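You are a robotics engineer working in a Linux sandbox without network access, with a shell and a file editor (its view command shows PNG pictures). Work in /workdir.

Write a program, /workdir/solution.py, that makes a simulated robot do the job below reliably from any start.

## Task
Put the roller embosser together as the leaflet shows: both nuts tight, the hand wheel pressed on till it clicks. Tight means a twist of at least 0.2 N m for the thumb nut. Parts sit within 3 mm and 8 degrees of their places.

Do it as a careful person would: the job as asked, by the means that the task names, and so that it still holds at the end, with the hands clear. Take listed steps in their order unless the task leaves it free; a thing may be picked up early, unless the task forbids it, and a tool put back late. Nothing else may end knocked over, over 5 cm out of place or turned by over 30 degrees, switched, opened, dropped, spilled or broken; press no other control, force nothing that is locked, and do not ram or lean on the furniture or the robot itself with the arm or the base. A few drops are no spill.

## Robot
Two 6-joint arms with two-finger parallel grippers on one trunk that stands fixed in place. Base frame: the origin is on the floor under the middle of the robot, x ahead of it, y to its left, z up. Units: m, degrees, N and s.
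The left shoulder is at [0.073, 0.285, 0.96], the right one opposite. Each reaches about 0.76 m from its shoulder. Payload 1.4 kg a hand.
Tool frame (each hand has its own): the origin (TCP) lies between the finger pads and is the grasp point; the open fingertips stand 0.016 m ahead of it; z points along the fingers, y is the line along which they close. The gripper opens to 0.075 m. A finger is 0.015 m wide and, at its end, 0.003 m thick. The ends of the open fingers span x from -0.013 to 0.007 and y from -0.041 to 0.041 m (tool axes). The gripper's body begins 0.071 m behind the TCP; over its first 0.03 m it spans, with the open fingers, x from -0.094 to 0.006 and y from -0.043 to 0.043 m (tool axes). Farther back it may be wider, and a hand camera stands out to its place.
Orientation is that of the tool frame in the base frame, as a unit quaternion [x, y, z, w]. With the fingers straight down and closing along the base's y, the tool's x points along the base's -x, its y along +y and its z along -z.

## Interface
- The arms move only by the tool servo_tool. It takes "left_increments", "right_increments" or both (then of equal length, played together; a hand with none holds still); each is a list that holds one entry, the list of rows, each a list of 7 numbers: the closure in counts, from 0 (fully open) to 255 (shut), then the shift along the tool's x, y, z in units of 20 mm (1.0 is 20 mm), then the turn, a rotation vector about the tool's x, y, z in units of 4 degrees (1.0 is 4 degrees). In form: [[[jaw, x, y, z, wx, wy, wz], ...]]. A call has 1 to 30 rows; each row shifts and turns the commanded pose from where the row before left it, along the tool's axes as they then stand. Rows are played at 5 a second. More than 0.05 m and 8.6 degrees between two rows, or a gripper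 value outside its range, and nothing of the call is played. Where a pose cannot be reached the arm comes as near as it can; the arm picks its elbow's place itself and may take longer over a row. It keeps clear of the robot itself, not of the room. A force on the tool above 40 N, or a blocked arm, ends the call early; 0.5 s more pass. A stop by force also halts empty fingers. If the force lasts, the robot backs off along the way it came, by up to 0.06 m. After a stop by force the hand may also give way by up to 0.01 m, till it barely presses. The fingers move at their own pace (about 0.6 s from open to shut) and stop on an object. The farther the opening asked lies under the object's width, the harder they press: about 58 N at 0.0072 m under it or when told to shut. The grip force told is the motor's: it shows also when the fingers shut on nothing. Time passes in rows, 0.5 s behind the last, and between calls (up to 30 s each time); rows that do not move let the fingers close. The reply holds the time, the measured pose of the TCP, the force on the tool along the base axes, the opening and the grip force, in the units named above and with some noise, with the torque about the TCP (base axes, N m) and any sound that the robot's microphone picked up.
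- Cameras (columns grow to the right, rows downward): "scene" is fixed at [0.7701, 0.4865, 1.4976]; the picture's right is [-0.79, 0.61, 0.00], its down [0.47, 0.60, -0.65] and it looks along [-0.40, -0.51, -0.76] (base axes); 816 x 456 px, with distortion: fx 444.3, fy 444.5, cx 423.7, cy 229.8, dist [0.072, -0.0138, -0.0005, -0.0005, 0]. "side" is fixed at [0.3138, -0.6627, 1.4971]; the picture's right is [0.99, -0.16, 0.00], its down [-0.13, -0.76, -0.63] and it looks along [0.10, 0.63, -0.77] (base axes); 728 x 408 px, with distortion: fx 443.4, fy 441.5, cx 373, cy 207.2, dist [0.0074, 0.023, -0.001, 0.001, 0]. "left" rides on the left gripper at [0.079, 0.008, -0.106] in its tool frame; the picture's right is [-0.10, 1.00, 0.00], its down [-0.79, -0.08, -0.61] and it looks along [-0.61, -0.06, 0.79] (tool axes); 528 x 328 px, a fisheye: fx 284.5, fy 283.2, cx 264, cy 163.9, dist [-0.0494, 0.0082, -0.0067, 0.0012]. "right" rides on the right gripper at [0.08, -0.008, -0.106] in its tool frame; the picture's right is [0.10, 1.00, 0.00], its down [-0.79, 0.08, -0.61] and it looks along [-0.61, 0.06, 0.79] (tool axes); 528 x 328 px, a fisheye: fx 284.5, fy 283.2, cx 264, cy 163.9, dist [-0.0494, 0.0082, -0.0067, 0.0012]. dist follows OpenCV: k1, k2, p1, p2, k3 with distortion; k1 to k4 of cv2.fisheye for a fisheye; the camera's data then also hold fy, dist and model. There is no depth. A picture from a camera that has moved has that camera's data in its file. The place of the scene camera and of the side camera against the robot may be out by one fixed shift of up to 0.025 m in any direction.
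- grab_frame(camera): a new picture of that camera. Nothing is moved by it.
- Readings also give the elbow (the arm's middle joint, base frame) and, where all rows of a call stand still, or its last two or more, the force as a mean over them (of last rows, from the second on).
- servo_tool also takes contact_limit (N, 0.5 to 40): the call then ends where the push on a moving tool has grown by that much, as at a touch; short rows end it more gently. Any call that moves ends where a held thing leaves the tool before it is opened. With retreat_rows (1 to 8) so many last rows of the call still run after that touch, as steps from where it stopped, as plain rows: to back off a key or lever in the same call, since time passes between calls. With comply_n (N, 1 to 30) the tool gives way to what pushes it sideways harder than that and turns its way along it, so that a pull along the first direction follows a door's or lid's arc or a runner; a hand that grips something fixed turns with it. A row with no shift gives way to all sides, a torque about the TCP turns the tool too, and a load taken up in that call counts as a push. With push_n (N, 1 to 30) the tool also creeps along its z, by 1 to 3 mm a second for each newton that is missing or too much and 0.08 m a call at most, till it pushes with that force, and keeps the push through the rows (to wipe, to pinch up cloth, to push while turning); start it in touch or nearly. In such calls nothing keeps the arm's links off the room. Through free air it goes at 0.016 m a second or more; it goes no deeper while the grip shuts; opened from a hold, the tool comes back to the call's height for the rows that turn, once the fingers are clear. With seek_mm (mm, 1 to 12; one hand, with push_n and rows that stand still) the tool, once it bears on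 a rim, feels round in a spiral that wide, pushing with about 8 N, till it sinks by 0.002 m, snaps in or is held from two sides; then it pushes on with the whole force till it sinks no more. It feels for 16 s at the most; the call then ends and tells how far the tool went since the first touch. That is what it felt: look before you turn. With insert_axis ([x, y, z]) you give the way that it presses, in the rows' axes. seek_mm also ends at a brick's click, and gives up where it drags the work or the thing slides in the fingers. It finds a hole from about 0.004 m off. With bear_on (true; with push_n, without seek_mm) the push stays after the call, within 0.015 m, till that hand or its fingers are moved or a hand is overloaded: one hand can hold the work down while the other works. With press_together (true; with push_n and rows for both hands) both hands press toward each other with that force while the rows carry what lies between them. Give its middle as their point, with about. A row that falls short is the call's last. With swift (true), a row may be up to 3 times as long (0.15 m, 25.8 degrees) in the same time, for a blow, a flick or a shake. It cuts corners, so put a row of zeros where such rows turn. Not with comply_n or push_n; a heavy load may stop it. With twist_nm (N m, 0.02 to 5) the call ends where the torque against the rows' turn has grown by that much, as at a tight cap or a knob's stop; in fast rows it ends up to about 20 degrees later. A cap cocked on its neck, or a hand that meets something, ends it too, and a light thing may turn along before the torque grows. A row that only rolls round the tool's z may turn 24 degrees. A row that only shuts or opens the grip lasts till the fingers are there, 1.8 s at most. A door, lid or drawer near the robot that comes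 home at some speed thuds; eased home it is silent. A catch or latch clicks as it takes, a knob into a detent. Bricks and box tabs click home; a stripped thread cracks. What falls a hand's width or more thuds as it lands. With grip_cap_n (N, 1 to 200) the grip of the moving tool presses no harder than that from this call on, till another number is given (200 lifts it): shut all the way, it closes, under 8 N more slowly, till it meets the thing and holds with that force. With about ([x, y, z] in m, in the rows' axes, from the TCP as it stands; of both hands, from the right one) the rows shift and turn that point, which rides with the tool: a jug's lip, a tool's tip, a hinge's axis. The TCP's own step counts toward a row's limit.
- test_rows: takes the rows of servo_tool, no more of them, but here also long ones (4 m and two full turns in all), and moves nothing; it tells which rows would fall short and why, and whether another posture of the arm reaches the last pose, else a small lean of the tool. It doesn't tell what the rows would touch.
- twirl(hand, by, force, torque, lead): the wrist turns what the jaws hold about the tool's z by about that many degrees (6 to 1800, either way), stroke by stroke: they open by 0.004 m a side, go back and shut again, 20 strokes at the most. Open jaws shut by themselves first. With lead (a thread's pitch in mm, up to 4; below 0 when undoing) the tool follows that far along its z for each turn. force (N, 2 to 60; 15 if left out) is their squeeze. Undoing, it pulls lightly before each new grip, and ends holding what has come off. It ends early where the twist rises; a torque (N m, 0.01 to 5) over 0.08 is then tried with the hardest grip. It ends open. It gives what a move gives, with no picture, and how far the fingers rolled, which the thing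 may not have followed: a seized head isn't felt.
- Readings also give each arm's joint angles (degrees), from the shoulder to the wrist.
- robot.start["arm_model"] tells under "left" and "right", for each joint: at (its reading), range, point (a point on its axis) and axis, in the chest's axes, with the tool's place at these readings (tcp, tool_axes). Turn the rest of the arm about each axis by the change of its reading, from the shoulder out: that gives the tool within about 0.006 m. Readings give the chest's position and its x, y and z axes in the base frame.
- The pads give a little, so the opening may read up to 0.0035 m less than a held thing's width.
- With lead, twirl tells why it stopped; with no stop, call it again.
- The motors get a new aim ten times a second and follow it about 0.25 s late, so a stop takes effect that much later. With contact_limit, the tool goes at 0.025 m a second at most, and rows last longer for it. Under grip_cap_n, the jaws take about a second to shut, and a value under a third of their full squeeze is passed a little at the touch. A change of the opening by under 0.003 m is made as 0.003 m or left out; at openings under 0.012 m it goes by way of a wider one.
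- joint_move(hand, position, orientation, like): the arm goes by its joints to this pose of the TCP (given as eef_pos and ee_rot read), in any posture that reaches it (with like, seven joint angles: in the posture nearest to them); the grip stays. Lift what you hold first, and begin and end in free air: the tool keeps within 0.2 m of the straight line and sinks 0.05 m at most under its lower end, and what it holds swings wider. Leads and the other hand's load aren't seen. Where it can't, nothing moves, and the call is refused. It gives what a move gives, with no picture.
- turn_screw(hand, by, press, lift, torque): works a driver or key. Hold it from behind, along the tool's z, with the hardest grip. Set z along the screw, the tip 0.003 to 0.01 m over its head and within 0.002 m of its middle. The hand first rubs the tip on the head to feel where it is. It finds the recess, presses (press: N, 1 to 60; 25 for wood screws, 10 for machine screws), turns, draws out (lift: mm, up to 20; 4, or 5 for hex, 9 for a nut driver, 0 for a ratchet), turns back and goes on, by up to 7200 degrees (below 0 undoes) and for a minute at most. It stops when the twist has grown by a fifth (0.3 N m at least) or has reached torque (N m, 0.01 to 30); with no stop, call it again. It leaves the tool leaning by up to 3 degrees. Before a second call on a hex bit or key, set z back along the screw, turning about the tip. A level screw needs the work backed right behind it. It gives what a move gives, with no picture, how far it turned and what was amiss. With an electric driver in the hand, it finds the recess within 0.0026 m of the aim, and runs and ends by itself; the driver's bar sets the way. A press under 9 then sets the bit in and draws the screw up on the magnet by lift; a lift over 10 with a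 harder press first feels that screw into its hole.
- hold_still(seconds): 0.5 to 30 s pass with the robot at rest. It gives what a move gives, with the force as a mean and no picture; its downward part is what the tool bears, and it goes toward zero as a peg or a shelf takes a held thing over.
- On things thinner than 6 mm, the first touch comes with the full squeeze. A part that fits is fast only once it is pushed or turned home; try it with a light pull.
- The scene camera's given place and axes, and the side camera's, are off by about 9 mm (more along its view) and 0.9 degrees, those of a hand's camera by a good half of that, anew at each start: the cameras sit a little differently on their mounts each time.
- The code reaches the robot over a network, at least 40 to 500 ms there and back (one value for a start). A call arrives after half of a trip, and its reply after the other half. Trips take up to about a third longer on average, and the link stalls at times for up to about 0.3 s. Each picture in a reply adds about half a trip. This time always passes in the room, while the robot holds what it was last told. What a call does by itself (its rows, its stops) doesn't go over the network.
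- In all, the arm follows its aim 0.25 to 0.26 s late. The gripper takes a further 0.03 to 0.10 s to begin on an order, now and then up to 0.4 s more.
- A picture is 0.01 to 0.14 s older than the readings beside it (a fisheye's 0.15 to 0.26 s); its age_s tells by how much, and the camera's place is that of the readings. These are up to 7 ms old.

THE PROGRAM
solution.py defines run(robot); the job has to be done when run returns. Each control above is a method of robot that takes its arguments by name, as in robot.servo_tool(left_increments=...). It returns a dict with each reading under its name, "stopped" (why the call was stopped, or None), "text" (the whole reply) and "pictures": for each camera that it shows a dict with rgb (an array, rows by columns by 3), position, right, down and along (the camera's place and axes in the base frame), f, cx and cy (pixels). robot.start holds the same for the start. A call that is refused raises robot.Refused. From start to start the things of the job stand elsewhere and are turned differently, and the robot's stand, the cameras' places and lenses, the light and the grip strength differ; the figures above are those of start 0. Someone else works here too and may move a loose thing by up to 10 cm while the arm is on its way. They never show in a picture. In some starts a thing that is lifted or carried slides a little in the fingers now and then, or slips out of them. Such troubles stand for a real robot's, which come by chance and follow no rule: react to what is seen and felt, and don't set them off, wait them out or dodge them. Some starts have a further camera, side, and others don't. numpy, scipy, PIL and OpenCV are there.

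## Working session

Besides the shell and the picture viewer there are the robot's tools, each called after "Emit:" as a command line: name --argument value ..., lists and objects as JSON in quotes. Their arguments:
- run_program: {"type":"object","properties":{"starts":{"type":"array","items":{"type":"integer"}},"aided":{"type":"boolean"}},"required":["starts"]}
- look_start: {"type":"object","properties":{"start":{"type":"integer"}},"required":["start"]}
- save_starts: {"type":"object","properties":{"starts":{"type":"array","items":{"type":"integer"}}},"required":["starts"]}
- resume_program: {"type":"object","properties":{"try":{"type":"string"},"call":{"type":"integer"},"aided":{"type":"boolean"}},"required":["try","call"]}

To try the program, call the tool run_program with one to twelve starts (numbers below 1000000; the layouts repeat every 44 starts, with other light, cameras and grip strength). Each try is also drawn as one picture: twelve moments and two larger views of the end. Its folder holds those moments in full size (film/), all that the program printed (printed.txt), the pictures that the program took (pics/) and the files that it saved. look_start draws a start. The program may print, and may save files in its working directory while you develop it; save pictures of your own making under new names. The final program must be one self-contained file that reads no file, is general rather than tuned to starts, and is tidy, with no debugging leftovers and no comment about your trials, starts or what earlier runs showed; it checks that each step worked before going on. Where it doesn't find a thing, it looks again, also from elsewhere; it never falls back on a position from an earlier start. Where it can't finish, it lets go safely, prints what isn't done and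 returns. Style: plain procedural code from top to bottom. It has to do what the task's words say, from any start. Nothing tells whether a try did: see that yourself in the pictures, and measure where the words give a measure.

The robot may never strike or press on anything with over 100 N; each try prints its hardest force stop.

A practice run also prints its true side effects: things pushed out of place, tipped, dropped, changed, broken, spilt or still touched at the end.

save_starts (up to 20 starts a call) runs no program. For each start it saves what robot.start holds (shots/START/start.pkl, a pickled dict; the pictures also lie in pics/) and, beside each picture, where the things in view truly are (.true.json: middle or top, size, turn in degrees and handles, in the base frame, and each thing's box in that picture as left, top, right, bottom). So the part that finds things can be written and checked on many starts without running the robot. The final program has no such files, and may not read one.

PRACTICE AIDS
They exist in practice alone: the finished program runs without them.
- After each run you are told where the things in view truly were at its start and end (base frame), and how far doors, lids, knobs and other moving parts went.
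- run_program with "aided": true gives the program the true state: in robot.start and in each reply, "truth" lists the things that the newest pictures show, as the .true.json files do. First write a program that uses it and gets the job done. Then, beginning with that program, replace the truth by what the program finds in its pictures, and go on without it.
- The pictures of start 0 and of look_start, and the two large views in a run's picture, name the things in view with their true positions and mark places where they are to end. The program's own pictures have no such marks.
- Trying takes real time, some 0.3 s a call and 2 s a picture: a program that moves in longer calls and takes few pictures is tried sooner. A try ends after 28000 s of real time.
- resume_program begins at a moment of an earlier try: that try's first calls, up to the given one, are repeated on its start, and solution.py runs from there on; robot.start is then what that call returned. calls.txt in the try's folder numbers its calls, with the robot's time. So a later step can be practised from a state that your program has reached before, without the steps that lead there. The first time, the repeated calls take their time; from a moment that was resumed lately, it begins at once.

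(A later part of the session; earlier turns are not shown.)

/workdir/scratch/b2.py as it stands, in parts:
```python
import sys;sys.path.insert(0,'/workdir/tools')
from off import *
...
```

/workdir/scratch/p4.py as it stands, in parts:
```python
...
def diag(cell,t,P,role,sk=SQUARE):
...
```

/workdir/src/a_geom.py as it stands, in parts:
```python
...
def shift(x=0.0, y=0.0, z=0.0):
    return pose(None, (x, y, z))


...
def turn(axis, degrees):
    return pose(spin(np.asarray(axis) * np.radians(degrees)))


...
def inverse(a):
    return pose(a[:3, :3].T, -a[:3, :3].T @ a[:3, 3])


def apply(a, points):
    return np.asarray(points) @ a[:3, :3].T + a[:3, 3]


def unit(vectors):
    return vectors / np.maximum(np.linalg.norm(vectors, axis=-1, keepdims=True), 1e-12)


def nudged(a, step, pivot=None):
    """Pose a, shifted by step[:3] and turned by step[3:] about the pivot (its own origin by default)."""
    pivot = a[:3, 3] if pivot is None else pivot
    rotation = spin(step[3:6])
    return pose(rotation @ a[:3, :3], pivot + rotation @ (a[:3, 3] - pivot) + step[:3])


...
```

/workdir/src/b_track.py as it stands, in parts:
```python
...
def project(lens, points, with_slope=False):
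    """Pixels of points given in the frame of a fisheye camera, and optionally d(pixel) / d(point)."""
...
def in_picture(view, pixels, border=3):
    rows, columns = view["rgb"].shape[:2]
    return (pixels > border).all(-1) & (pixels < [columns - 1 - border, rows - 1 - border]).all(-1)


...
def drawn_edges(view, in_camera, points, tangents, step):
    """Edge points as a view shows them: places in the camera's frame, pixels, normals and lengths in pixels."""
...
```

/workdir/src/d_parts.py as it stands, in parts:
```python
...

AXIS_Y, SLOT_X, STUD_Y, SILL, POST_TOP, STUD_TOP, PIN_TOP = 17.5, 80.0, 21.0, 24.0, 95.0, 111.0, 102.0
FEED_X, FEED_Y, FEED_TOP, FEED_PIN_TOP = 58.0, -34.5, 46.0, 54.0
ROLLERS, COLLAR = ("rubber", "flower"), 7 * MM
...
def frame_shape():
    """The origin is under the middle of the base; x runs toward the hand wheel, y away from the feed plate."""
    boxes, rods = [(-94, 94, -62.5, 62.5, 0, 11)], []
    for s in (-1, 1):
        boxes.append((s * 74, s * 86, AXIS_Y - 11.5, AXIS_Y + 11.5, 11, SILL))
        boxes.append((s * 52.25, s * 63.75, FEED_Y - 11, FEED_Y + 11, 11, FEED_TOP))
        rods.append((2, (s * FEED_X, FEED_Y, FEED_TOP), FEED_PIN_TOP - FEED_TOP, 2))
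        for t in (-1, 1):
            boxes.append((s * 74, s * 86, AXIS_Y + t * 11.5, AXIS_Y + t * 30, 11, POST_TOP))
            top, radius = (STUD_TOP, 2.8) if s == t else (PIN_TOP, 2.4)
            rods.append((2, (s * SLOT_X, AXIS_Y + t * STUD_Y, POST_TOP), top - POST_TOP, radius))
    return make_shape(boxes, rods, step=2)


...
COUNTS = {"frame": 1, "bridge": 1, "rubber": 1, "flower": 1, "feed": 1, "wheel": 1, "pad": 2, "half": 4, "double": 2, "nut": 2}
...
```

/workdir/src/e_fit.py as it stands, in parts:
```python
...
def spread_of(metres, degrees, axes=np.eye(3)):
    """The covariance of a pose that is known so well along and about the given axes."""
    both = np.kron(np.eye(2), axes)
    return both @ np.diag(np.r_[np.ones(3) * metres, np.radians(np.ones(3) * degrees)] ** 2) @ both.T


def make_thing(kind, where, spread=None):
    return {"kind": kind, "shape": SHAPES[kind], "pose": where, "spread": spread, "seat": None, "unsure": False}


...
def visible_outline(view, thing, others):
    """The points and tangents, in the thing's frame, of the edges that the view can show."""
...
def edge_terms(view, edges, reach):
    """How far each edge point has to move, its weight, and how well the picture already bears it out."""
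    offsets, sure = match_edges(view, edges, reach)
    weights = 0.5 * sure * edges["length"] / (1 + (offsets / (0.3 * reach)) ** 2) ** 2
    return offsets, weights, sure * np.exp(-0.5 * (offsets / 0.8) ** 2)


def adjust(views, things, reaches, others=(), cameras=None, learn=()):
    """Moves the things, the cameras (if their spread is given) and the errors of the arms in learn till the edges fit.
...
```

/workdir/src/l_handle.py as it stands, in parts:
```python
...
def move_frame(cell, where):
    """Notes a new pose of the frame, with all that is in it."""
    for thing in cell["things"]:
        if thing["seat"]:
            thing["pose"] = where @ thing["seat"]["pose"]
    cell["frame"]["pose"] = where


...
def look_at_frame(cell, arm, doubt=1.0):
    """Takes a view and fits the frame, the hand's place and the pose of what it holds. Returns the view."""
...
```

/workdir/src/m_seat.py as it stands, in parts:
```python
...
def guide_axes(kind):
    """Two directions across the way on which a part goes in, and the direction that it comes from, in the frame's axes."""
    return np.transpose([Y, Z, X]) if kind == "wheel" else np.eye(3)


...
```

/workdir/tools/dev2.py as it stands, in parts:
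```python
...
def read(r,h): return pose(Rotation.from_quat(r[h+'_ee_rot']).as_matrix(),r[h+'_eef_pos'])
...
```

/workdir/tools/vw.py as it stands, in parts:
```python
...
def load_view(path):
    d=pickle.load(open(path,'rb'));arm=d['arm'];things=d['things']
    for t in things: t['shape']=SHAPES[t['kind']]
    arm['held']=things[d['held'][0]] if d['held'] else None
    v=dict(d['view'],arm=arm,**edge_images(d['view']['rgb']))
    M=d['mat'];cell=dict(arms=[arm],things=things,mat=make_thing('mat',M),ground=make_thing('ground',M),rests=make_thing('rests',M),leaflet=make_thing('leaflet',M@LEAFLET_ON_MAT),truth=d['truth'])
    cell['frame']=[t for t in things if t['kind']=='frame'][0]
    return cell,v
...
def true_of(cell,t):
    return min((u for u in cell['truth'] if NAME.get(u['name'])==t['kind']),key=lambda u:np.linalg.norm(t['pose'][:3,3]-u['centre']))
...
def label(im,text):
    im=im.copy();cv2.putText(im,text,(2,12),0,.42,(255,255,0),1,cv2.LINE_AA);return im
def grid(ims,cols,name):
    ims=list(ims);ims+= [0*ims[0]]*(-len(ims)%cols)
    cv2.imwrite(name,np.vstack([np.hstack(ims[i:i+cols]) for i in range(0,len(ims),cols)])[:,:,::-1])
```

```bash
cd /workdir; cat src/j_survey.py src/m_frame.py
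```

```text
# ---------------------------------------------------------------- surveying the table

NEARLY_SHUT = 0.014
SURVEY_SPOTS = {"left": [(-50, 270), (140, 330), (80, 60), (-110, 60)],
                "right": [(-110, -80), (60, -170), (-70, -270), (150, -400), (20, -440), (-120, -430)]}


class Trouble(Exception):
    """A step did not work; the message says which."""


def first_views(cell):
    """The pictures of the start and one from each arm's resting place. They tell how the cameras sit and where the mat is."""
    views = [make_view(arm, cell["robot"].start["pictures"][arm["hand"]], arm["opening"]) for arm in cell["arms"]]
    ways = []
    for arm in cell["arms"]:
        arm["asked"] = NEARLY_SHUT
        way = through_joints(arm, park_joints(arm))
        ways.append((arm, way + way[-1:]))
    play(cell, ways)
    return views + [take_view(cell, arm) for arm in cell["arms"]]


def view_of(cell, arm, spot, distance, aside=0):
    park(cell, other_arm(cell, arm))
    if not arm["held"]:
        arm["asked"] = NEARLY_SHUT
    travel(cell, arm, viewpoint(cell, arm, spot, distance, aside)[0])
    return take_view(cell, arm)


def tour(cell, arm, aside=0):
    return [view_of(cell, arm, apply(cell["mat"]["pose"], (x * MM, y * MM, 0)), 0.29, aside) for x, y in SURVEY_SPOTS[arm["hand"]]]


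def best_viewer(cell, spot):
    return min((arm for arm in cell["arms"] if not arm["held"]), key=lambda arm: np.linalg.norm(spot - arm["shoulder"]))


def align(cell, view, doubted=None):
    """Fits a view's camera to the mat and to the parts that lie where they are known to."""
    known = [dict(thing, spread=spread_of(0.7 * MM, 0.5)) for thing in [cell["mat"]] + cell["things"]
             if thing is not doubted and not (thing["seat"] and doubted is cell["frame"])]
    known = [thing for thing in known if np.linalg.norm(thing["pose"][:3, 3] - view["camera"][:3, 3]) < 0.25 + thing["shape"]["radius"]]
    search_camera(view, known, known, spread_of(2 * MM, 0.5))
    adjust([view], known, (3, 3, 2), known, CAMERA_SPREAD)
    view["match"] = sum(thing["seen"] * thing["support"] for thing in known) / sum(thing["seen"] for thing in known)
    view["arm"]["beyond"] = gap(true_tool(view["arm"], view["read"]), view["camera"] @ inverse(view["arm"]["mount"]))


def prepare(cell, view):
    align(cell, view)
    study_colours(cell, view)
    return view


def missing(cell, kind):
    return COUNTS[kind] - sum(thing["kind"] == kind for thing in cell["things"])


def accept(cell, views, thing):
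    """Adds a part to those known, if it is borne out and in no other's place."""
    if not thing or thing["seen"] < 60 or thing["support"] < LEAST_SUPPORT[thing["kind"]] or thing["colour"] < -0.55:
        return False
    if any(overlap(thing, other) for other in cell["things"]):
        return False
    if thing["kind"] in ("flower", "wheel") and thing["pose"][:3, 0] @ cell["mat"]["pose"][:3, 1] > 0:
        thing["pose"] = thing["pose"] @ turn(Z, 180)
    cell["things"].append(thing)
    for view in views:
        cover(view, thing["shape"]["pieces"], thing["pose"], thing["shape"]["radius"])
    return True


def find_parts(cell, views, kind, closer_looks=0):
    """Finds the missing parts of a kind in the views, taking so many closer views of places that are in doubt."""
    images = [evidence(view, kind) for view in views]
    for place, turns in likely_places(cell, views, images, kind, 2 * missing(cell, kind) + 3):
        taken = any(distance_to(thing["shape"]["pieces"], apply(inverse(thing["pose"]), place + 0.01 * Z)[None])[0] < 0.006 for thing in cell["things"])
        if missing(cell, kind) and not taken:
            if closer_looks:
                distance = 0.19 if SHAPES[kind]["radius"] < 0.04 else 0.25
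                views.append(prepare(cell, view_of(cell, best_viewer(cell, place), place, distance, 30)))
                images.append(evidence(views[-1], kind))
                closer_looks -= 1
            accept(cell, views, fit_at(cell, views, images, kind, place, turns, cell["things"], 0.02 if kind == "double" else 0.008))


def fit_together(cell, views):
    """Fits the mat, the parts, the cameras and the arms' errors to each other."""
    mat, things = cell["mat"], cell["things"]
    mat["spread"] = spread_of(4 * MM, (0.001, 0.001, 2))
    for thing in things:
        level = np.abs(thing["pose"][2, :3]).max() > np.cos(np.radians(0.5)) and thing["kind"] != "bridge"
        thing["spread"] = spread_of(4 * MM, (0.1, 0.1, 4) if level else 4)
    for arm in cell["arms"]:
        arm["error"] = usual_error(arm)
    adjust(views, [mat] + things, (4, 4, 3, 2, 2, 2), things, CAMERA_SPREAD, cell["arms"])
    cell["ground"], cell["rests"] = make_thing("ground", mat["pose"]), make_thing("rests", mat["pose"])
    cell["leaflet"] = make_thing("leaflet", mat["pose"] @ LEAFLET_ON_MAT)


def study_views(cell, views):
    for arm in cell["arms"]:
        find_white(arm, [view for view in views if view["arm"] is arm])
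    cell["mat"] = find_mat(views)
    align_with_mat(views, cell["mat"], cell["arms"])
    fit_together(cell, views)
    for view in views:
        study_colours(cell, view)
    for kind in COUNTS:
        find_parts(cell, views, kind)
        if kind in ("frame", "feed"):
            for view in views:
                search_camera(view, [cell["mat"]] + cell["things"], cell["things"], spread_of(4 * MM, 1.2))
            fit_together(cell, views)
    fit_together(cell, views)
    for arm in cell["arms"]:
        arm["error weights"] = 0.5 * (arm["fit weights"] + arm["error weights"])


def survey(cell):
    """Finds the mat and the parts, and learns by how much each arm's readings are out."""
    views = first_views(cell)
    for arm in cell["arms"]:
        own = [view for view in views if view["arm"] is arm]
        find_mount(arm, own)
        find_white(arm, own)
    cell["mat"] = find_mat(views)
    if not cell["mat"]:
        raise Trouble("the mat with the kit was not found")
    for arm in cell["arms"]:
        views += tour(cell, arm)
    study_views(cell, views)
    for kind in COUNTS:
        if missing(cell, kind):
            find_parts(cell, views, kind, 3)
    if missing(cell, "frame"):
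        search(cell, "frame")
    if missing(cell, "frame"):
        raise Trouble("the frame was not found")
    cell["frame"] = next(thing for thing in cell["things"] if thing["kind"] == "frame")


def search(cell, kind, near=None):
    """Looks for a missing part: round the place where it was, then over the whole table, each time from other sides."""
    for aside in (0, 40, -40):
        views = []
        if near is not None:
            views += [prepare(cell, view_of(cell, best_viewer(cell, near), near + offset * Y, 0.3, aside)) for offset in (0.04, -0.04)]
            find_parts(cell, views, kind, 0)
        if missing(cell, kind):
            views += [prepare(cell, view) for arm in cell["arms"] if not arm["held"] for view in tour(cell, arm, aside)]
            find_parts(cell, views, kind, 0)
        if missing(cell, kind):
            find_parts(cell, views, kind, 4)
        if not missing(cell, kind):
            return


# ---------------------------------------------------------------- sliding the frame to where both hands reach it

WORK_SPOT, WORK_YAW = np.array([0.375, 0.0]), 122
BASE_HALF = np.array([94, 62.5]) * MM
# With its aim this far above the grasp, the soft arm bears a good half of the frame's weight.
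EASING = 0.024


def working_place(cell):
    """The pose for the frame: near the robot, with room to turn there, and with its back to the right arm."""
    on_mat = GRID[::2, ::2].reshape(-1, 3)
    spots = apply(cell["mat"]["pose"], on_mat[(np.abs(on_mat[:, 0] + 0.03) < 0.071) & (np.abs(on_mat[:, 1]) < 0.13)])
    costs = (np.linalg.norm(spots[:, :2] - WORK_SPOT, axis=1) / 0.1) ** 2 + 100 * np.maximum(WORK_SPOT[0] - spots[:, 0], 0)
    for thing in cell["things"] + [cell["rests"]]:
        if thing is not cell["frame"]:
            points = apply(thing["pose"], thing["shape"]["points"][::6])
            room = np.linalg.norm(spots[:, None, :2] - points[:, :2], axis=2).min(1) - np.linalg.norm(BASE_HALF)
            costs += np.minimum((np.maximum(0.05 - room, 0) / 0.025) ** 4, 0.7 if thing["kind"] in SMALL else np.inf)
    return shift(*spots[costs.argmin()]) @ turn(Z, WORK_YAW)


def frame_path(start, end):
    """Poses of the frame while it first slides and then turns."""
    step = gap(start, end) * (1, 1, 0, 0, 0, 1)
    slides, turns = int(np.linalg.norm(step[:3]) / 0.009), int(np.degrees(abs(step[5])) / 4.5)
    shares = [(k / slides, 0) for k in range(slides)] + [(1, k / turns) for k in range(turns)] + [(1, 1)]
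    return np.array([nudged(start, step * np.repeat(share, 3)) for share in shares])


def in_the_way(thing, path):
    points = apply(thing["pose"], thing["shape"]["points"][::6])
    gaps = [np.linalg.norm(np.maximum(np.abs(apply(inverse(one), points)[:, :2]) - BASE_HALF, 0), axis=1).min() for one in path]
    return min(gaps) < min(0.02, gaps[0] - 0.003) or gaps[-1] < 0.025


def post_grasps():
    """Grasps on the frame's tall posts, with their widths, whose open fingers are clear of the frame."""
    found, frame = [], [make_thing("frame", np.eye(4))]
    for x in (-SLOT_X, SLOT_X):
        for axis, width, y in ((0, 12, AXIS_Y - STUD_Y), (0, 12, AXIS_Y + STUD_Y), (1, 60, AXIS_Y)):
            for tilt in range(-40, 41, 10):
                for closing in np.outer((1, -1), np.eye(3)[axis]):
                    along = -spin(np.radians(tilt) * closing) @ Z
                    tool = pose(np.transpose([np.cross(closing, along), closing, along]), np.array([x, y, 74]) * MM) @ shift(4 * MM)
                    opening = min((width + 22) * MM, 0.075)
                    if outer_points(tool[None], [opening])[0, :, 2].min() > 0.052 and needed_rise(tool, opening, frame, -along, 4 * MM) <= 0:
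                        found.append((tool, width * MM, opening))
    return found


def plan_drag(cell, path):
    """The arm and grasp that take the frame farthest along its path, and the part of the path that they manage."""
    grasps, choices = post_grasps(), []
    tools = path @ np.array([grasp for grasp, _, _ in grasps])[:, None]
    all_costs = reach_costs(cell, tools.reshape(-1, 4, 4)).reshape(2, len(grasps), -1)
    for arm, arm_costs in zip(cell["arms"], all_costs):
        for grasp, costs in zip(grasps, arm_costs):
            count = np.argmax(np.r_[costs > 22, True])
            if count:
                choices.append((count - 0.1 * costs[:count].max() - 0.1 * costs[0], count, arm, grasp))
    best = None
    for mark, count, arm, (grasp, width, opening) in sorted(choices, key=lambda choice: -choice[0]):
        if best and mark <= best["mark"]:
            break
        free = next((k for k in range(0, count, 3) if needed_rise(path[k] @ grasp, opening, [STAND, cell["leaflet"]], Z, 0.022) > 0), count + 2) - 2
        if free > 1 and (not best or mark - count + free > best["mark"]):
            best = {"mark": mark - count + free, "path": path[:free], "thing": cell["frame"], "arm": arm, "grasp": grasp,
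                    "width": width, "opening": opening, "symmetry": np.eye(4), "skew": np.eye(4)}
    return best


def drag(cell, plan):
    """Takes the frame by a post, lifts that end off the mat, slides it along the planned path and lets it go."""
    arm, frame = plan["arm"], cell["frame"]
    settle_at(cell, arm, grasp_pose(plan) @ shift(z=-HOVER), 2 * MM, 1)
    advance(cell, arm, grasp_pose(plan))
    set_opening(cell, arm, 0.0)
    if abs(arm["opening"] - plan["width"] + MM) < 4 * MM:
        in_hand, sag = inverse(tool_now(arm)) @ frame["pose"], gap(arm["read"], arm["aim"])
        tools = [one @ inverse(in_hand) for one in frame_path(frame["pose"], plan["path"][-1])]
        way = [shift(z=EASING) @ nudged(reading_for(arm, tool), sag) for tool in tools]
        moving = play(cell, [(arm, line(arm["aim"], way[0], 0.06) + way + way[-1:])])
        for _ in range(3):
            behind = gap(tool_now(arm) @ in_hand, plan["path"][-1]) * (1, 1, 0, 0, 0, 1)
            if moving and (np.linalg.norm(behind[:2]) > 8 * MM or abs(behind[5]) > np.radians(3)):
                pivot = (arm["aim"] @ in_hand)[:3, 3]
                moving = play(cell, [(arm, line(arm["aim"], nudged(arm["aim"], 0.8 * behind, pivot), 0.05))])
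        rested = tool_now(arm) @ in_hand
        move_frame(cell, shift(*rested[:2, 3], frame["pose"][2, 3]) @ turn(Z, heading(rested[:3, 0])))
        play(cell, [(arm, line(arm["aim"], nudged(reading_for(arm, frame["pose"] @ inverse(in_hand)), sag), 0.04))])
    let_go(cell, arm, plan["opening"], -0.05 * tool_now(arm)[:3, 2])


def fit_frame(cell, view, doubt):
    """Fits the frame, which may be so far (m) from where it was. Returns whether the view bears it out."""
    guess = make_thing("frame", cell["frame"]["pose"], spread_of((doubt, doubt, 0.01 * MM), (0.01, 0.01, 500 * doubt)))
    others = [thing for thing in cell["things"] if thing is not cell["frame"]]
    search_thing([view], guess, others)
    adjust([view], [guess], (5, 4, 3, 3, 2, 2), others)
    if guess["support"] > LEAST_SUPPORT["frame"]:
        move_frame(cell, guess["pose"])
    return guess["support"] > LEAST_SUPPORT["frame"]


def find_frame(cell):
    """Looks at the frame, and searches for it if it isn't there."""
    frame = cell["frame"]
    spot = apply(frame["pose"], 0.04 * Z)
    view = view_of(cell, best_viewer(cell, spot), spot, 0.25)
    align(cell, view, frame)
    if not fit_frame(cell, view, 0.008):
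        built = [thing for thing in cell["things"] if thing is frame or thing["seat"]]
        cell["things"] = [thing for thing in cell["things"] if not (thing is frame or thing["seat"])]
        search(cell, "frame", frame["pose"][:3, 3])
        if missing(cell, "frame"):
            raise Trouble("the frame was not found")
        found = cell["things"].pop()
        cell["things"] += built
        move_frame(cell, found["pose"])


def bring_frame(cell):
    """Slides and turns the frame to its working place, first laying aside what is in its way."""
    goal, frame = working_place(cell), cell["frame"]
    for _ in range(8):
        distance, angle = apart(frame["pose"], goal)
        if distance < 0.022 and angle < 10:
            return
        path = frame_path(frame["pose"], goal)
        ghosts = [make_thing("frame", one) for one in path[::-6]]
        for thing in [thing for thing in cell["things"] if thing["kind"] in SMALL and not thing["seat"] and in_the_way(thing, path)]:
            lay_aside(cell, thing, ghosts)
        plan = plan_drag(cell, path)
        if not plan:
            return
        arm = plan["arm"]
        park(cell, other_arm(cell, arm))
        arm["asked"] = plan["opening"]
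        travel(cell, arm, grasp_pose(plan) @ shift(z=-0.06))
        before = frame["pose"]
        look_at_frame(cell, arm)
        if frame["support"] > LEAST_SUPPORT["frame"]:
            drag(cell, plan)
        else:
            move_frame(cell, before)
        find_frame(cell)
```

```bash
cd /workdir; export OMP_NUM_THREADS=1 OPENBLAS_NUM_THREADS=1; cat > scratch/b3.py <<'E'
import sys;sys.path.insert(0,'/workdir/tools')
from vw import *
import glob
P=[('x',v) for v in(94,74,86,52.25,63.75)]+[('y',v) for v in(62.5,-62.5,6,29,-12.5,47.5,-45.5,-23.5)]+[('z',v) for v in(0,11,24,FEED_TOP,95)]
P+=[('pinz',FEED_PIN_TOP),('pinz',102),('pinz',111),('fx',58),('fy',-34.5),('fr',2),('sx',80),('sy',21),('sr',2.8),('pr',2.4)]
def deps(p,t):
    p=p*1000;D=np.zeros((len(p),3,len(P)))
    ax=np.abs(p[:,0]);sx=np.sign(p[:,0])
    feed=(np.hypot(ax-58,p[:,1]+34.5)<2.7)&(p[:,2]>FEED_TOP+.3);stud=(np.hypot(ax-80,np.abs(p[:,1]-17.5)-21)<3.5)&(p[:,2]>95.3);rod=feed|stud
    sy=np.sign(p[:,1]-17.5);long=sx==sy
    for k,(n,v) in enumerate(P):
        if n=='x': D[:,0,k]=sx*(np.abs(ax-v)<.7)*(np.abs(t[:,0])<.5)*~rod
        if n=='y': D[:,1,k]=(np.abs(p[:,1]-v)<.7)*(np.abs(t[:,1])<.5)*~rod
        if n=='z': D[:,2,k]=(np.abs(p[:,2]-v)<.7)*(np.abs(t[:,2])<.5)*~rod
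        if n=='pinz': D[:,2,k]=(np.abs(p[:,2]-v)<.7)*(np.abs(t[:,2])<.5)*rod
        if n=='fx': D[:,0,k]=sx*feed
        if n=='fy': D[:,1,k]=feed
        if n=='sx': D[:,0,k]=sx*stud
        if n=='sy': D[:,1,k]=sy*stud
        if n=='fr': D[:,:2,k]=unit(p[:,:2]-np.c_[sx*58,0*sx-34.5])*feed[:,None]
        if n in('sr','pr'): D[:,:2,k]=unit(p[:,:2]-np.c_[sx*80,17.5+sy*21])*(stud&(long==(n=='sr')))[:,None]
    return D*MM
data=[]
for f in sorted(glob.glob('runs/029_start*/*.view')):
    if 'hover' in f: continue
    cell,v=load_view(f);fr=cell['frame']
    if fr['support']<0.45: continue
    p,t=visible_outline(v,fr,cell['things'])
    C=inverse(v['camera'])@fr['pose'];px=project(v['lens'],apply(C,p));k=in_picture(v,px,8)
    p,t=p[k],t[k]
    data.append([dict(v,rgb=v['rgb'][:,:,:1].copy()),C,p,t,deps(p,t),f])
print(len(data))
def solve(data):
  q=np.zeros(len(P));data=[list(d) for d in data]
  for reach in(4,4,3,3,2,2):
    H=np.eye(len(P))/1.5**2;g=-q/1.5**2
    for k,(n,val) in enumerate(P):
        if (n,val) in(('sx',80),('z',95)): H[k,k]+=1e4;g[k]-=1e4*q[k]
    parts=[]
    for d in data:
        v,C,p,t,D,f=d;pp=p+D@q
        pc=apply(C,pp);e=drawn_edges(v,C,pp,t,2*MM)
        idx=np.array([np.flatnonzero((pc==x).all(1))[0] for x in e['points']])
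        off,w,a=edge_terms(v,e,reach)
        A=np.c_[e['slope'],np.cross(e['points'],e['slope'])];B=np.einsum('ni,ij,njk->nk',e['slope'],C[:3,:3],D[idx])
        AA=np.linalg.inv(A.T*w@A+np.eye(6)*10);AB=A.T*w@B;ga=A.T@(w*off)
        H+=B.T*w@B-AB.T@AA@AB;g+=B.T@(w*off)-AB.T@AA@ga;parts.append((AA,AB,ga))
    dq=np.linalg.solve(H,g);q+=dq
    for d,(AA,AB,ga) in zip(data,parts):
        d[1]=nudged(d[1],AA@(ga-AB@dq),np.zeros(3))
  return q,np.sqrt(np.diag(np.linalg.inv(H)))
R=[solve([d for d in data if 'start%d'%s in d[5]])[0] for s in(2,5,7,8)]
q,s=solve(data)
for k,(n,v) in enumerate(P): print(n,v,'%+.2f (%.2f)'%(q[k],s[k]),np.array(R)[:,k])
E
python scratch/b3.py
```

```text
150
x 94 -0.04 (0.04) [ 0.06 -0.    0.09 -0.16]
x 74 -0.26 (0.02) [-0.21 -0.28 -0.24 -0.28]
x 86 +0.19 (0.02) [0.22 0.19 0.3  0.11]
x 52.25 -0.15 (0.03) [-0.13 -0.1  -0.11 -0.17]
x 63.75 +0.17 (0.04) [0.26 0.12 0.29 0.08]
y 62.5 +0.10 (0.04) [0.14 0.14 0.22 0.09]
y -62.5 +0.73 (0.06) [0.65 0.56 0.61 0.85]
y 6 +0.44 (0.03) [0.37 0.42 0.49 0.51]
y 29 -0.09 (0.03) [-0.12 -0.06 -0.05 -0.06]
y -12.5 +0.03 (0.03) [-0.03 -0.01  0.03  0.11]
y 47.5 +0.26 (0.03) [0.26 0.25 0.3  0.31]
y -45.5 -0.59 (0.05) [-0.7  -0.68 -0.61 -0.51]
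y -23.5 +0.92 (0.04) [0.8  0.93 0.91 0.95]
z 0 +7.88 (0.25) [ 2.97 11.5   4.83 11.82]
z 11 +1.50 (0.06) [1.46 1.33 1.3  1.45]
z 24 +0.72 (0.14) [0.65 0.6  0.62 0.61]
z 46.0 +2.37 (0.05) [2.33 2.31 2.25 2.29]
z 95 -0.00 (0.01) [-0. -0. -0. -0.]
pinz 54.0 +2.79 (0.08) [2.67 2.6  2.74 2.56]
pinz 102 +2.21 (0.05) [2.18 2.22 2.03 2.12]
pinz 111 +0.59 (0.05) [0.38 0.59 0.8  0.6 ]
fx 58 -0.12 (0.04) [-0.12 -0.04 -0.07  0.02]
fy -34.5 +0.02 (0.06) [-0.08 -0.02  0.08 -0.14]
fr 2 -0.14 (0.03) [-0.22 -0.01 -0.17 -0.08]
sx 80 -0.00 (0.01) [-0. -0. -0. -0.]
sy 21 -0.06 (0.02) [ 0.02  0.03 -0.18 -0.07]
sr 2.8 +0.04 (0.02) [ 0.1   0.08  0.06 -0.1 ]
pr 2.4 -0.20 (0.02) [-0.19 -0.16 -0.19 -0.19]
```

```bash
cd /workdir; cp -r src scratch/src_bak3; cat tools/ed.py; export OMP_NUM_THREADS=1 OPENBLAS_NUM_THREADS=1; python - <<'E'
import sys;sys.path.insert(0,'/workdir/tools')
s=open('src/d_parts.py').read()
s=s.replace("AXIS_Y, SLOT_X, STUD_Y, SILL, POST_TOP, STUD_TOP, PIN_TOP = 17.5, 80.0, 21.0, 24.0, 95.0, 111.0, 102.0","AXIS_Y, SLOT_X, STUD_Y = 17.5, 80.0, 21.0\nBASE_TOP, SILL, POST_TOP, STUD_TOP, PIN_TOP = 12.3, 24.0, 95.0, 111.4, 104.0")
s=s.replace("58.0, -34.5, 46.0, 54.0","58.0, -34.5, 48.0, 56.5")
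s=s.replace("[(-94, 94, -62.5, 62.5, 0, 11)]","[(-94, 94, -62, 62.5, 0, BASE_TOP)]")
s=s.replace("(s * 74, s * 86, AXIS_Y - 11.5, AXIS_Y + 11.5, 11, SILL)","(s * 73.8, s * 86.2, AXIS_Y - 11.3, AXIS_Y + 11.3, BASE_TOP, SILL)")
s=s.replace("(s * 52.25, s * 63.75, FEED_Y - 11, FEED_Y + 11, 11, FEED_TOP)","(s * 52, s * 64, FEED_Y - 11.8, FEED_Y + 11.8, BASE_TOP, FEED_TOP)")
s=s.replace("(s * 74, s * 86, AXIS_Y + t * 11.5, AXIS_Y + t * 30, 11, POST_TOP)","(s * 73.8, s * 86.2, AXIS_Y + t * 11.3, AXIS_Y + t * 30.1, BASE_TOP, POST_TOP)")
s=s.replace("(PIN_TOP, 2.4)","(PIN_TOP, 2.2)").replace("FEED_PIN_TOP - FEED_TOP, 2))","FEED_PIN_TOP - FEED_TOP, 1.9))")
open('src/d_parts.py','w').write(s)
E
cat > scratch/b4.py <<'E'
import sys;sys.path.insert(0,'/workdir/tools')
from vw import *
import glob
import off
def relook(cell,v):
    arm=v['arm'];arm['read']=v['read']
    for t in cell['things']:
        if t['seat']: t['seat']=[s for s in SEATS if s['kind']==t['kind'] and np.linalg.norm(s['pose'][:3,3]-t['seat']['pose'][:3,3])<.004][0]
    move_frame(cell,cell['frame']['pose'])
    look_at_frame.__globals__['take_view']=lambda c,a:v
    return look_at_frame(cell,arm)
if __name__=='__main__':
  rows={}
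  for f in sorted(glob.glob('runs/02[79]_start*/*.view')):
    k=f.split('/')[-1][4:-5]
    if k not in COUNTS: continue
    cell,v=load_view(f);t=v['arm']['held']
    if t is None or t['support']<0.45 or t['seen']<100: continue
    s0=cell['frame']['support'];relook(cell,v)
    F=[u for u in cell['truth'] if u['name']=='embosser frame'][0]
    try: u=true_of(cell,t)
    except ValueError: continue
    E=cell['frame']['pose']
    est=apply(inverse(E),t['pose'][:3,3])
    if k=='rubber': est=apply(inverse(E)@t['pose'],np.array([9.5,0,0])*MM)
    Ft=shift(*F['centre'][:2],0.749)@turn(Z,F['yaw'])
    tr=apply(inverse(Ft),u['centre'])
    if np.linalg.norm(est-tr)>0.008: continue
    e=E[:3,:3]@(est-tr);ray=unit(t['pose'][:3,3]-v['camera'][:3,3]);h=unit(ray*(1,1,0))
    rows.setdefault(k,[]).append(np.r_[e@h,e@np.cross(Z,h),e[2],e@ray,(est-tr)[:2],(cell['frame']['support']-s0)/10]*1000)
  for k,r in rows.items(): print(k,len(r),np.mean(r,0),np.std(r,0))
E
python scratch/b4.py
```

```text
def sub(f,a,b):
    f='/workdir/src/'+f if '/' not in f else f
    s=open(f).read(); assert s.count(a)==1,(f,a,s.count(a)); open(f,'w').write(s.replace(a,b))
def redef(f,name,new):
    """replace the top-level function `name`"""
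    import re
    f='/workdir/src/'+f if '/' not in f else f
    s=open(f).read(); m=re.search(r'^def '+name+r'\(.*?(?=\n\n\n|\Z)',s,re.S|re.M); assert m,name
    end='\n' if m.end()==len(s) else ''
    open(f,'w').write(s[:m.start()]+new.strip('\n')+end+s[m.end():])
half 11 [-0.19  0.35  1.28 -1.12  0.33  0.18  4.82] [0.63 0.34 0.59 0.8  0.36 0.63 0.75]
rubber 10 [-0.33  0.25  0.8  -0.8   0.31 -0.27  8.6 ] [0.43 0.52 0.53 0.54 0.44 0.51 3.37]
double 17 [-0.31  0.07  1.63 -1.45  0.06  0.31  4.81] [0.54 0.36 0.73 0.57 0.36 0.54 1.23]
flower 9 [ 0.04  0.17  0.67 -0.51 -0.05 -0.17  7.36] [0.35 0.32 0.3  0.28 0.36 0.3  2.85]
pad 7 [-0.79  0.03  1.77 -1.82  0.04  0.78  5.13] [0.54 0.16 0.39 0.58 0.17 0.54 1.44]
bridge 10 [-0.79 -0.08  0.82 -1.14  0.8   0.03  7.83] [0.48 0.43 0.27 0.48 0.48 0.43 2.95]
nut 11 [-1.23  0.14  2.12 -2.43  0.07  1.02  1.33] [0.86 0.6  0.56 0.89 0.88 0.91 1.82]
feed 9 [-0.7   0.38  0.66 -0.97 -0.01  0.83  1.32] [0.65 0.58 0.6  0.72 0.57 0.64 1.72]
wheel 1 [-1.22  0.54  3.13 -3.33 -0.73  1.12 -2.9 ] [0. 0. 0. 0. 0. 0. 0.]
```

```bash
cd /workdir; export OMP_NUM_THREADS=1 OPENBLAS_NUM_THREADS=1; cat > scratch/b5.py <<'E'
import sys;sys.path[:0]=['/workdir/tools','/workdir/scratch']
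from b4 import *
GL=look_at_frame.__globals__
for bev in map(float,sys.argv[1:]):
  GL['BEVEL']=bev*MM;rows={}
  for f in sorted(glob.glob('runs/02[79]_start*/*.view')):
    k=f.split('/')[-1][4:-5]
    if k not in COUNTS or k in ROLLERS: continue
    cell,v=load_view(f);t=v['arm']['held']
    if t is None or t['support']<0.45 or t['seen']<100: continue
    relook(cell,v)
    F=[u for u in cell['truth'] if u['name']=='embosser frame'][0]
    try: u=true_of(cell,t)
    except ValueError: continue
    E=cell['frame']['pose']
    est=apply(inverse(E),t['pose'][:3,3])
    Ft=shift(*F['centre'][:2],0.749)@turn(Z,F['yaw'])
    tr=apply(inverse(Ft),u['centre'])
    if np.linalg.norm(est-tr)>0.008: continue
    e=E[:3,:3]@(est-tr);ray=unit(t['pose'][:3,3]-v['camera'][:3,3]);h=unit(ray*(1,1,0))
    rows.setdefault(k,[]).append(np.r_[e@h,e@np.cross(Z,h),e[2],cell['frame']['support']/10,t['support']/10]*1000)
  print('bevel',bev)
  for k,r in rows.items(): print('  ',k,len(r),np.mean(r,0),np.std(r,0)[:3])
E
python scratch/b5.py 0 > scratch/o1.txt & python scratch/b5.py 0.8 1.4 > scratch/o2.txt; wait; cat scratch/o1.txt scratch/o2.txt
```

```text
bevel 0.0
   half 11 [-0.59  0.41  1.48 58.54 44.05] [0.66 0.31 0.69]
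   double 17 [ 0.09  0.16  1.34 59.44 59.1 ] [0.52 0.39 0.77]
   pad 7 [-1.09  0.18  2.03 56.59 50.38] [0.46 0.19 0.24]
   bridge 10 [-1.11 -0.12  0.67 72.49 63.54] [0.47 0.46 0.19]
   nut 11 [-0.89  0.14  1.63 53.34 55.54] [0.93 0.63 0.55]
   feed 9 [-0.4   0.39  0.1  46.64 79.47] [0.63 0.63 0.7 ]
   wheel 1 [-0.06  0.69  1.53 66.34 62.46] [0. 0. 0.]
bevel 0.8
   half 11 [-0.19  0.35  1.28 61.14 48.17] [0.63 0.34 0.59]
   double 17 [-0.31  0.07  1.63 61.93 56.09] [0.54 0.36 0.73]
   pad 7 [-0.79  0.03  1.77 58.77 51.74] [0.54 0.16 0.39]
   bridge 10 [-0.79 -0.08  0.82 74.66 63.49] [0.48 0.43 0.27]
   nut 11 [-1.23  0.14  2.12 54.93 54.61] [0.86 0.6  0.56]
   feed 9 [-0.7   0.38  0.66 53.3  77.86] [0.65 0.58 0.6 ]
   wheel 1 [-1.22  0.54  3.13 62.69 61.52] [0. 0. 0.]
bevel 1.4
   half 11 [-0.34  0.28  1.36 60.19 47.37] [0.74 0.39 0.76]
   double 17 [-0.74  0.02  1.95 60.74 48.03] [0.58 0.38 0.78]
   pad 7 [-0.79 -0.12  1.65 57.59 46.  ] [0.6  0.18 0.38]
   bridge 10 [-0.6   0.01  1.1  74.54 61.02] [0.69 0.43 0.37]
   nut 11 [-1.1   0.13  2.09 54.77 50.13] [0.94 0.64 0.57]
   feed 9 [-0.72  0.33  0.68 51.06 74.82] [0.61 0.6  0.74]
   wheel 1 [-1.74  0.58  3.61 58.84 54.76] [0. 0. 0.]
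```

```bash
cd /workdir; python - <<'E'
import cv2,numpy as np
a=[cv2.imread(f'runs/029_start5/{n}.jpg') for n in('522_feed','525_feed','590_wheel','601_check_wheel')]
cv2.imwrite('scratch/v.jpg',cv2.resize(np.vstack([np.hstack(a[:2]),np.hstack(a[2:])]),None,fx=.8,fy=.8,interpolation=cv2.INTER_AREA))
E
grep -h -E "SEARCH|ASIDE|take False|hover False" runs/029_start*/log.txt | cut -c1-150; grep -h "look F" runs/029_start*/log.txt | grep slip | awk '{print}' | sed 's/.*P\([0-9.]*\/[0-9]*\) slip \(\[[^]]*\]\).*/\1 \2/' | awk -F'[][ ]+' '{m=0; for(i=2;i<=4;i++) if($i>m||-$i>m) m=($i>0?$i:-$i); r=($6>0?$6:-$6); if(m>2.2||r>3||$1+0<0.35) print}'
```

```text
[31] ASIDE double
[158] SEARCH double None t=248
[211] SEARCHED double 0 t=331
0.65/507 [-2.39 -0.09  2.5   0.01 -0.55 -0.1 ]
0.66/518 [-2.38 -0.04  2.28  0.23  1.88 -0.1 ]
0.66/518 [-2.36 -0.08  2.29  0.2   1.82 -0.08]
0.33/417 [ 0.35  0.06  0.2  -0.15 -0.81 -0.76]
0.25/308 [ 0.44 -0.08  0.36 -0.1  -2.17 -0.36]
0.24/282 [-1.13  0.17 -0.13 -0.09  2.6  -0.25]
0.73/461 [-2.62 -0.08  2.07 -0.21  0.01 -0.06]
0.69/505 [-2.4  -0.06  1.77  0.12  2.53  0.05]
0.76/501 [-2.4  -0.04  1.77  0.07  2.62  0.  ]
0.19/754 [ 0.1   0.89 -0.04 -2.72 -0.25 -0.76]
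0.00/0 [ 0.  0. -0.  0.  0.  0.]
0.28/319 [-0.52  0.   -0.38  0.37  3.2  -0.53]
0.31/326 [-0.41  0.07 -0.47  0.29  2.83 -0.92]
0.42/305 [-1.38  0.   -0.41  0.08  3.44 -0.33]
0.40/285 [-1.46 -0.03 -0.36  0.29  3.61 -0.41]
0.73/644 [-3.43 -0.1   0.68  0.61 -0.1   0.3 ]
0.82/219 [-2.69 -0.26  0.64  1.03 -1.89  0.59]
0.76/599 [-3.38 -0.08  1.    0.8  -0.15  0.23]
0.80/338 [-3.01  0.04  1.04  1.1  -1.18  0.45]
0.27/64 [-0.51  0.05 -0.26 -0.    1.15 -0.07]
0.00/0 [ 0. -0. -0. -0.  0.  0.]
```

View /workdir/scratch/v.jpg

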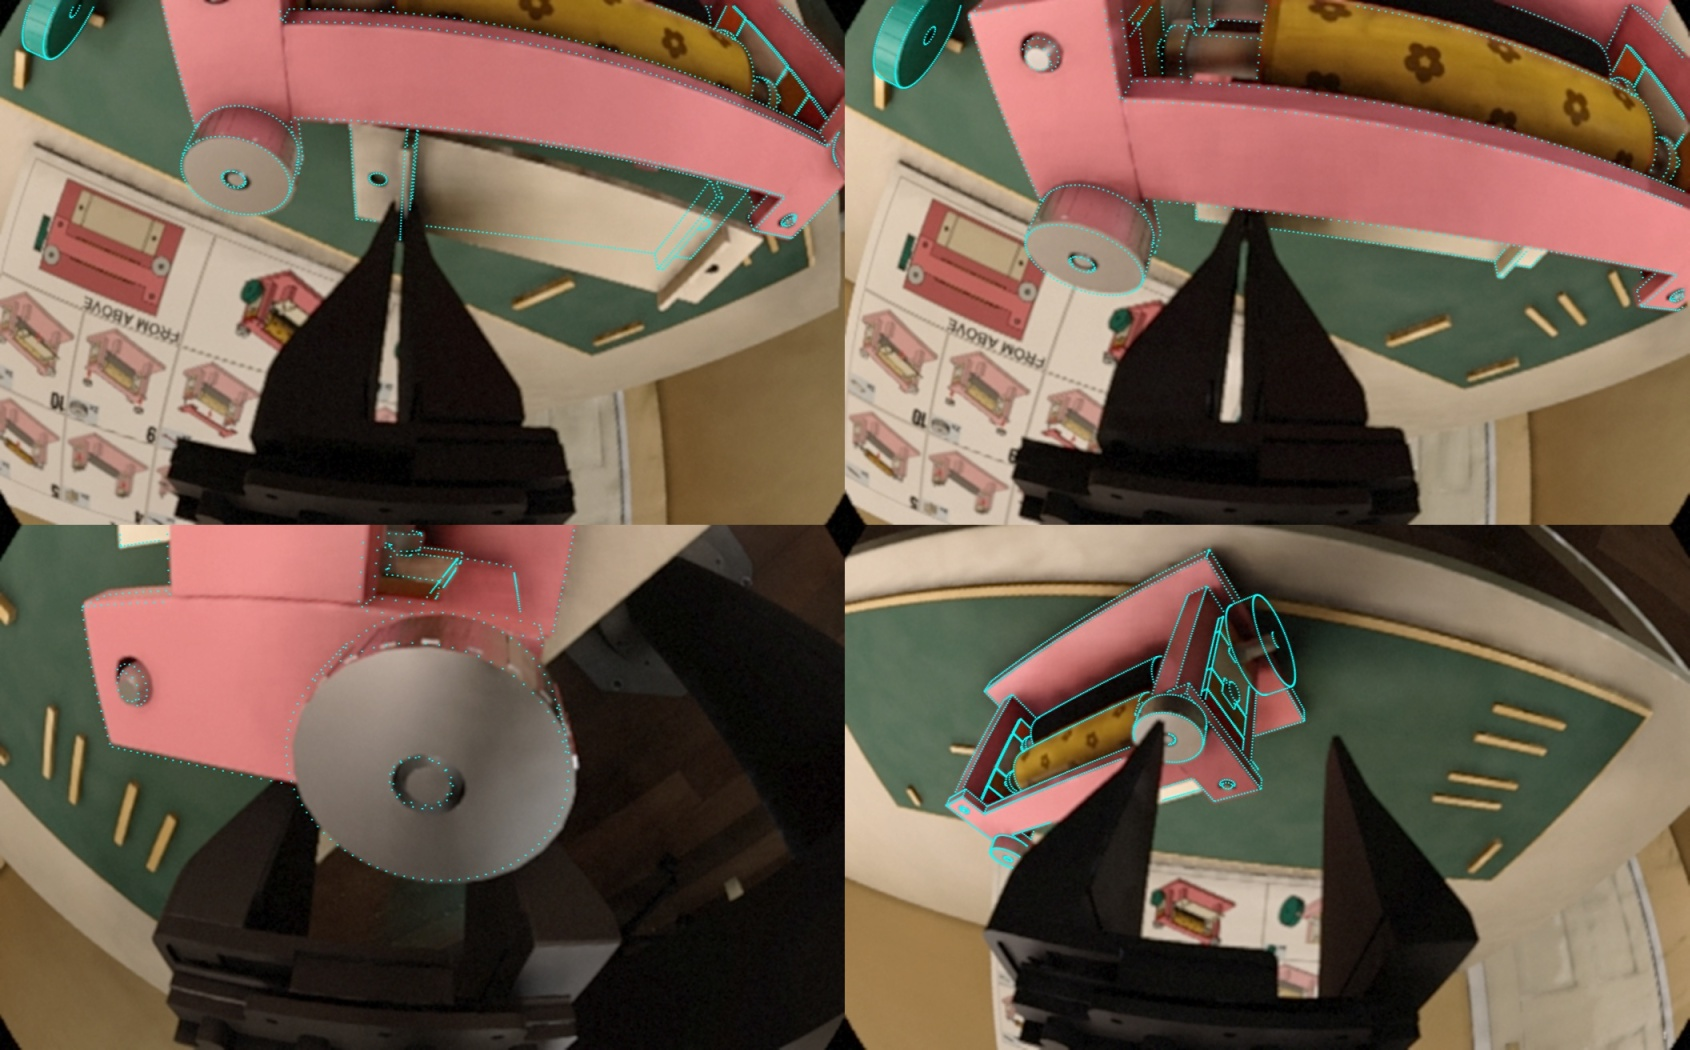

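```bash
cd /workdir; export OMP_NUM_THREADS=1 OPENBLAS_NUM_THREADS=1; ls runs/02[678]*/*check*.view 2>/dev/null | wc -l; cat > scratch/b6.py <<'E'
import sys;sys.path[:0]=['/workdir/tools','/workdir/scratch']
from b4 import *
np.set_printoptions(precision=0)
ims=[]
for f in sorted(glob.glob('runs/029_start*/*check*.view'),key=lambda f:(f.split('check_')[1],f)):
    k=f.split('check_')[1][:-5]
    cell,v=load_view(f);relook(cell,v)
    seated=[t for t in cell['things'] if t['seat'] and t['kind']==k]
    t=max(seated,key=lambda t:[i for i,s in enumerate(SEATS) if s is t['seat']][0])
    others=[u for u in cell['things'] if u is not t]
    out=[]
    for r in(-4,-2,0,2,4,6,8,12,16):
        g=make_thing(k,cell['frame']['pose']@shift(*guide_axes(k)[:,2]*r*MM)@t['seat']['pose'],spread_of(.5*MM,1))
        adjust([v],[g],(2,2),others);out.append(100*g['support'])
        if r==0: seen=g['seen'];d=gap(t['pose'],g['pose'])
    print(f[9:-5].ljust(26),'%4.0f'%seen,np.array(out),'%.1f'%(d[2]*1000))
    if 'start5' in f or 'start7' in f: ims.append(label(cut(v,t,[t],cell['things'],r=45,s=3),f[9:-5]))
grid(ims,6,'scratch/v.jpg')
E
python scratch/b6.py
```

```text
22
start2/327_check_bridge     821 [11. 28. 50. 54. 31. 32. 28. 11. 19.] 0.3
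start5/386_check_bridge     888 [25. 29. 64. 62. 21. 26. 21.  3.  3.] 0.3
start7/299_check_bridge     851 [25. 50. 58. 49. 33. 31. 19.  6.  3.] 0.1
start8/316_check_bridge     876 [23. 39. 46. 35. 29. 25. 11. 11. 16.] 0.1
start2/148_check_double     330 [21. 32. 49. 37. 28. 23. 16. 13. 10.] 0.1
start2/170_check_double     335 [32. 40. 51. 54. 44. 35. 29. 23. 15.] 0.0
start5/158_check_double     313 [24. 32. 50. 44. 26. 22. 21. 20. 12.] 0.2
start5/234_check_double     340 [33. 37. 45. 40. 32. 26. 22. 20. 15.] 0.0
start7/132_check_double     315 [19. 22. 36. 38. 27. 21. 15. 12. 11.] 0.2
start7/159_check_double     325 [22. 38. 53. 38. 25. 23. 20. 10.  9.] 0.1
start8/150_check_double     304 [22. 34. 53. 40. 25. 23. 14. 14. 13.] 0.0
start8/173_check_double     309 [31. 36. 52. 47. 43. 31. 27. 22. 16.] 0.2
start5/564_check_feed       667 [30. 40. 63. 56. 28. 26. 26. 13.  4.] 0.2
start7/484_check_feed       665 [30. 39. 50. 44. 39. 37. 28. 16. 10.] 0.3
start8/439_check_feed       689 [37. 44. 51. 72. 63. 36. 33. 20.  9.] 0.0
start2/195_check_flower     484 [35. 40. 42. 41. 33. 26. 18. 12.  9.] -0.0
start5/259_check_flower     469 [32. 45. 54. 49. 37. 28. 19. 10.  8.] 0.1
start7/183_check_flower     474 [36. 52. 57. 48. 36. 25. 19. 15. 10.] -0.0
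start8/198_check_flower     472 [31. 42. 46. 39. 28. 23. 21. 16. 17.] -0.1
start2/069_check_half       241 [20. 31. 36. 27. 26. 18. 12. 18.  8.] -0.1
start2/093_check_half       272 [31. 39. 56. 48. 33. 22. 21. 19. 15.] 0.1
start2/217_check_half       199 [32. 33. 33. 33. 29. 29. 30. 30. 26.] 0.1
start2/242_check_half       221 [33. 29. 39. 31. 28. 24. 20. 20. 16.] 0.2
start5/084_check_half       249 [14. 31. 38. 27. 18. 11.  8. 12.  6.] -0.0
start5/109_check_half       285 [17. 29. 31. 30. 23. 15. 14. 19. 17.] 0.0
start5/281_check_half       196 [30. 29. 42. 30. 21. 16. 15. 15. 12.] 0.1
start5/302_check_half       195 [20. 27. 46. 37.  6.  8. 12. 12.  7.] 0.2
start7/063_check_half       246 [15. 14. 24. 22. 14. 14.  8.  6.  9.] 0.1
start7/085_check_half       283 [23. 37. 45. 37. 28. 20. 19. 18. 17.] 0.0
start7/206_check_half       196 [23. 26. 40. 34. 22. 17. 16. 15. 11.] 0.2
start7/233_check_half       199 [25. 31. 42. 24. 13. 10. 11. 14.  9.] 0.2
start8/070_check_half       240 [20. 38. 57. 55. 25. 17. 17.  6.  9.] 0.1
start8/101_check_half       257 [22. 39. 40. 34. 30. 21. 20. 21. 15.] -0.1
start8/221_check_half       194 [34. 28. 38. 37. 38. 37. 33. 25. 20.] 0.0
start8/240_check_half       217 [36. 34. 46. 36. 30. 28. 28. 20. 18.] 0.0
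start2/350_check_nut        226 [37. 32. 16. 18. 19. 68. 70. 13. 34.] -0.1
start5/408_check_nut        222 [19. 16. 17. 16. 14. 50. 57. 10. 14.] 0.0
start5/474_check_nut        225 [26. 27. 15. 11. 15. 53. 56. 10. 17.] -0.0
start7/321_check_nut        221 [30. 18. 16. 13. 33. 72. 60. 16. 28.] -0.0
start7/378_check_nut        221 [31. 27. 19. 15. 24. 58. 47. 11. 16.] -0.1
start8/338_check_nut        221 [35. 31. 21. 11. 21. 64. 62. 14. 23.] -0.1
start8/396_check_nut        212 [26. 18. 14. 11. 14. 51. 51.  9. 20.] -0.1
start2/264_check_pad        194 [34. 36. 39. 44. 31. 28. 26. 19. 16.] 0.1
start2/286_check_pad        223 [28. 35. 42. 44. 35. 29. 24. 19. 14.] 0.2
start5/323_check_pad        224 [17. 23. 28. 29. 23. 17. 15. 13.  9.] 0.1
start5/344_check_pad        185 [23. 31. 34. 30. 24. 23. 23. 21. 16.] -0.0
start7/254_check_pad        222 [16. 22. 30. 32. 22. 14. 12. 11. 10.] 0.2
start7/277_check_pad        240 [15. 11. 38. 32. 13. 13.  6. 15.  8.] 0.1
start8/273_check_pad        202 [28. 31. 36. 46. 35. 31. 28. 23. 14.] 0.2
start8/294_check_pad        224 [19. 21. 27. 30. 32. 29. 26. 17. 12.] 0.1
start2/121_check_rubber     463 [23. 42. 46. 31.  9.  8.  9.  7. 20.] -0.0
start5/136_check_rubber     461 [14. 23. 56. 55. 38. 11. 11. 11. 11.] 0.3
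start7/110_check_rubber     466 [12. 13. 30. 42. 40. 27. 10.  8. 23.] 0.4
start8/126_check_rubber     503 [13. 28. 41. 33. 10. 10.  9.  9.  7.] 0.1
start5/601_check_wheel      246 [ 5.  6. 13.  5.  3.  4.  1.  4.  1.] 0.0
start7/506_check_wheel      247 [14. 14. 13. 52. 11. 15.  9.  6. 10.] -0.1
start8/465_check_wheel      241 [11.  9. 12. 32.  8.  9.  5.  7.  4.] -0.1
```

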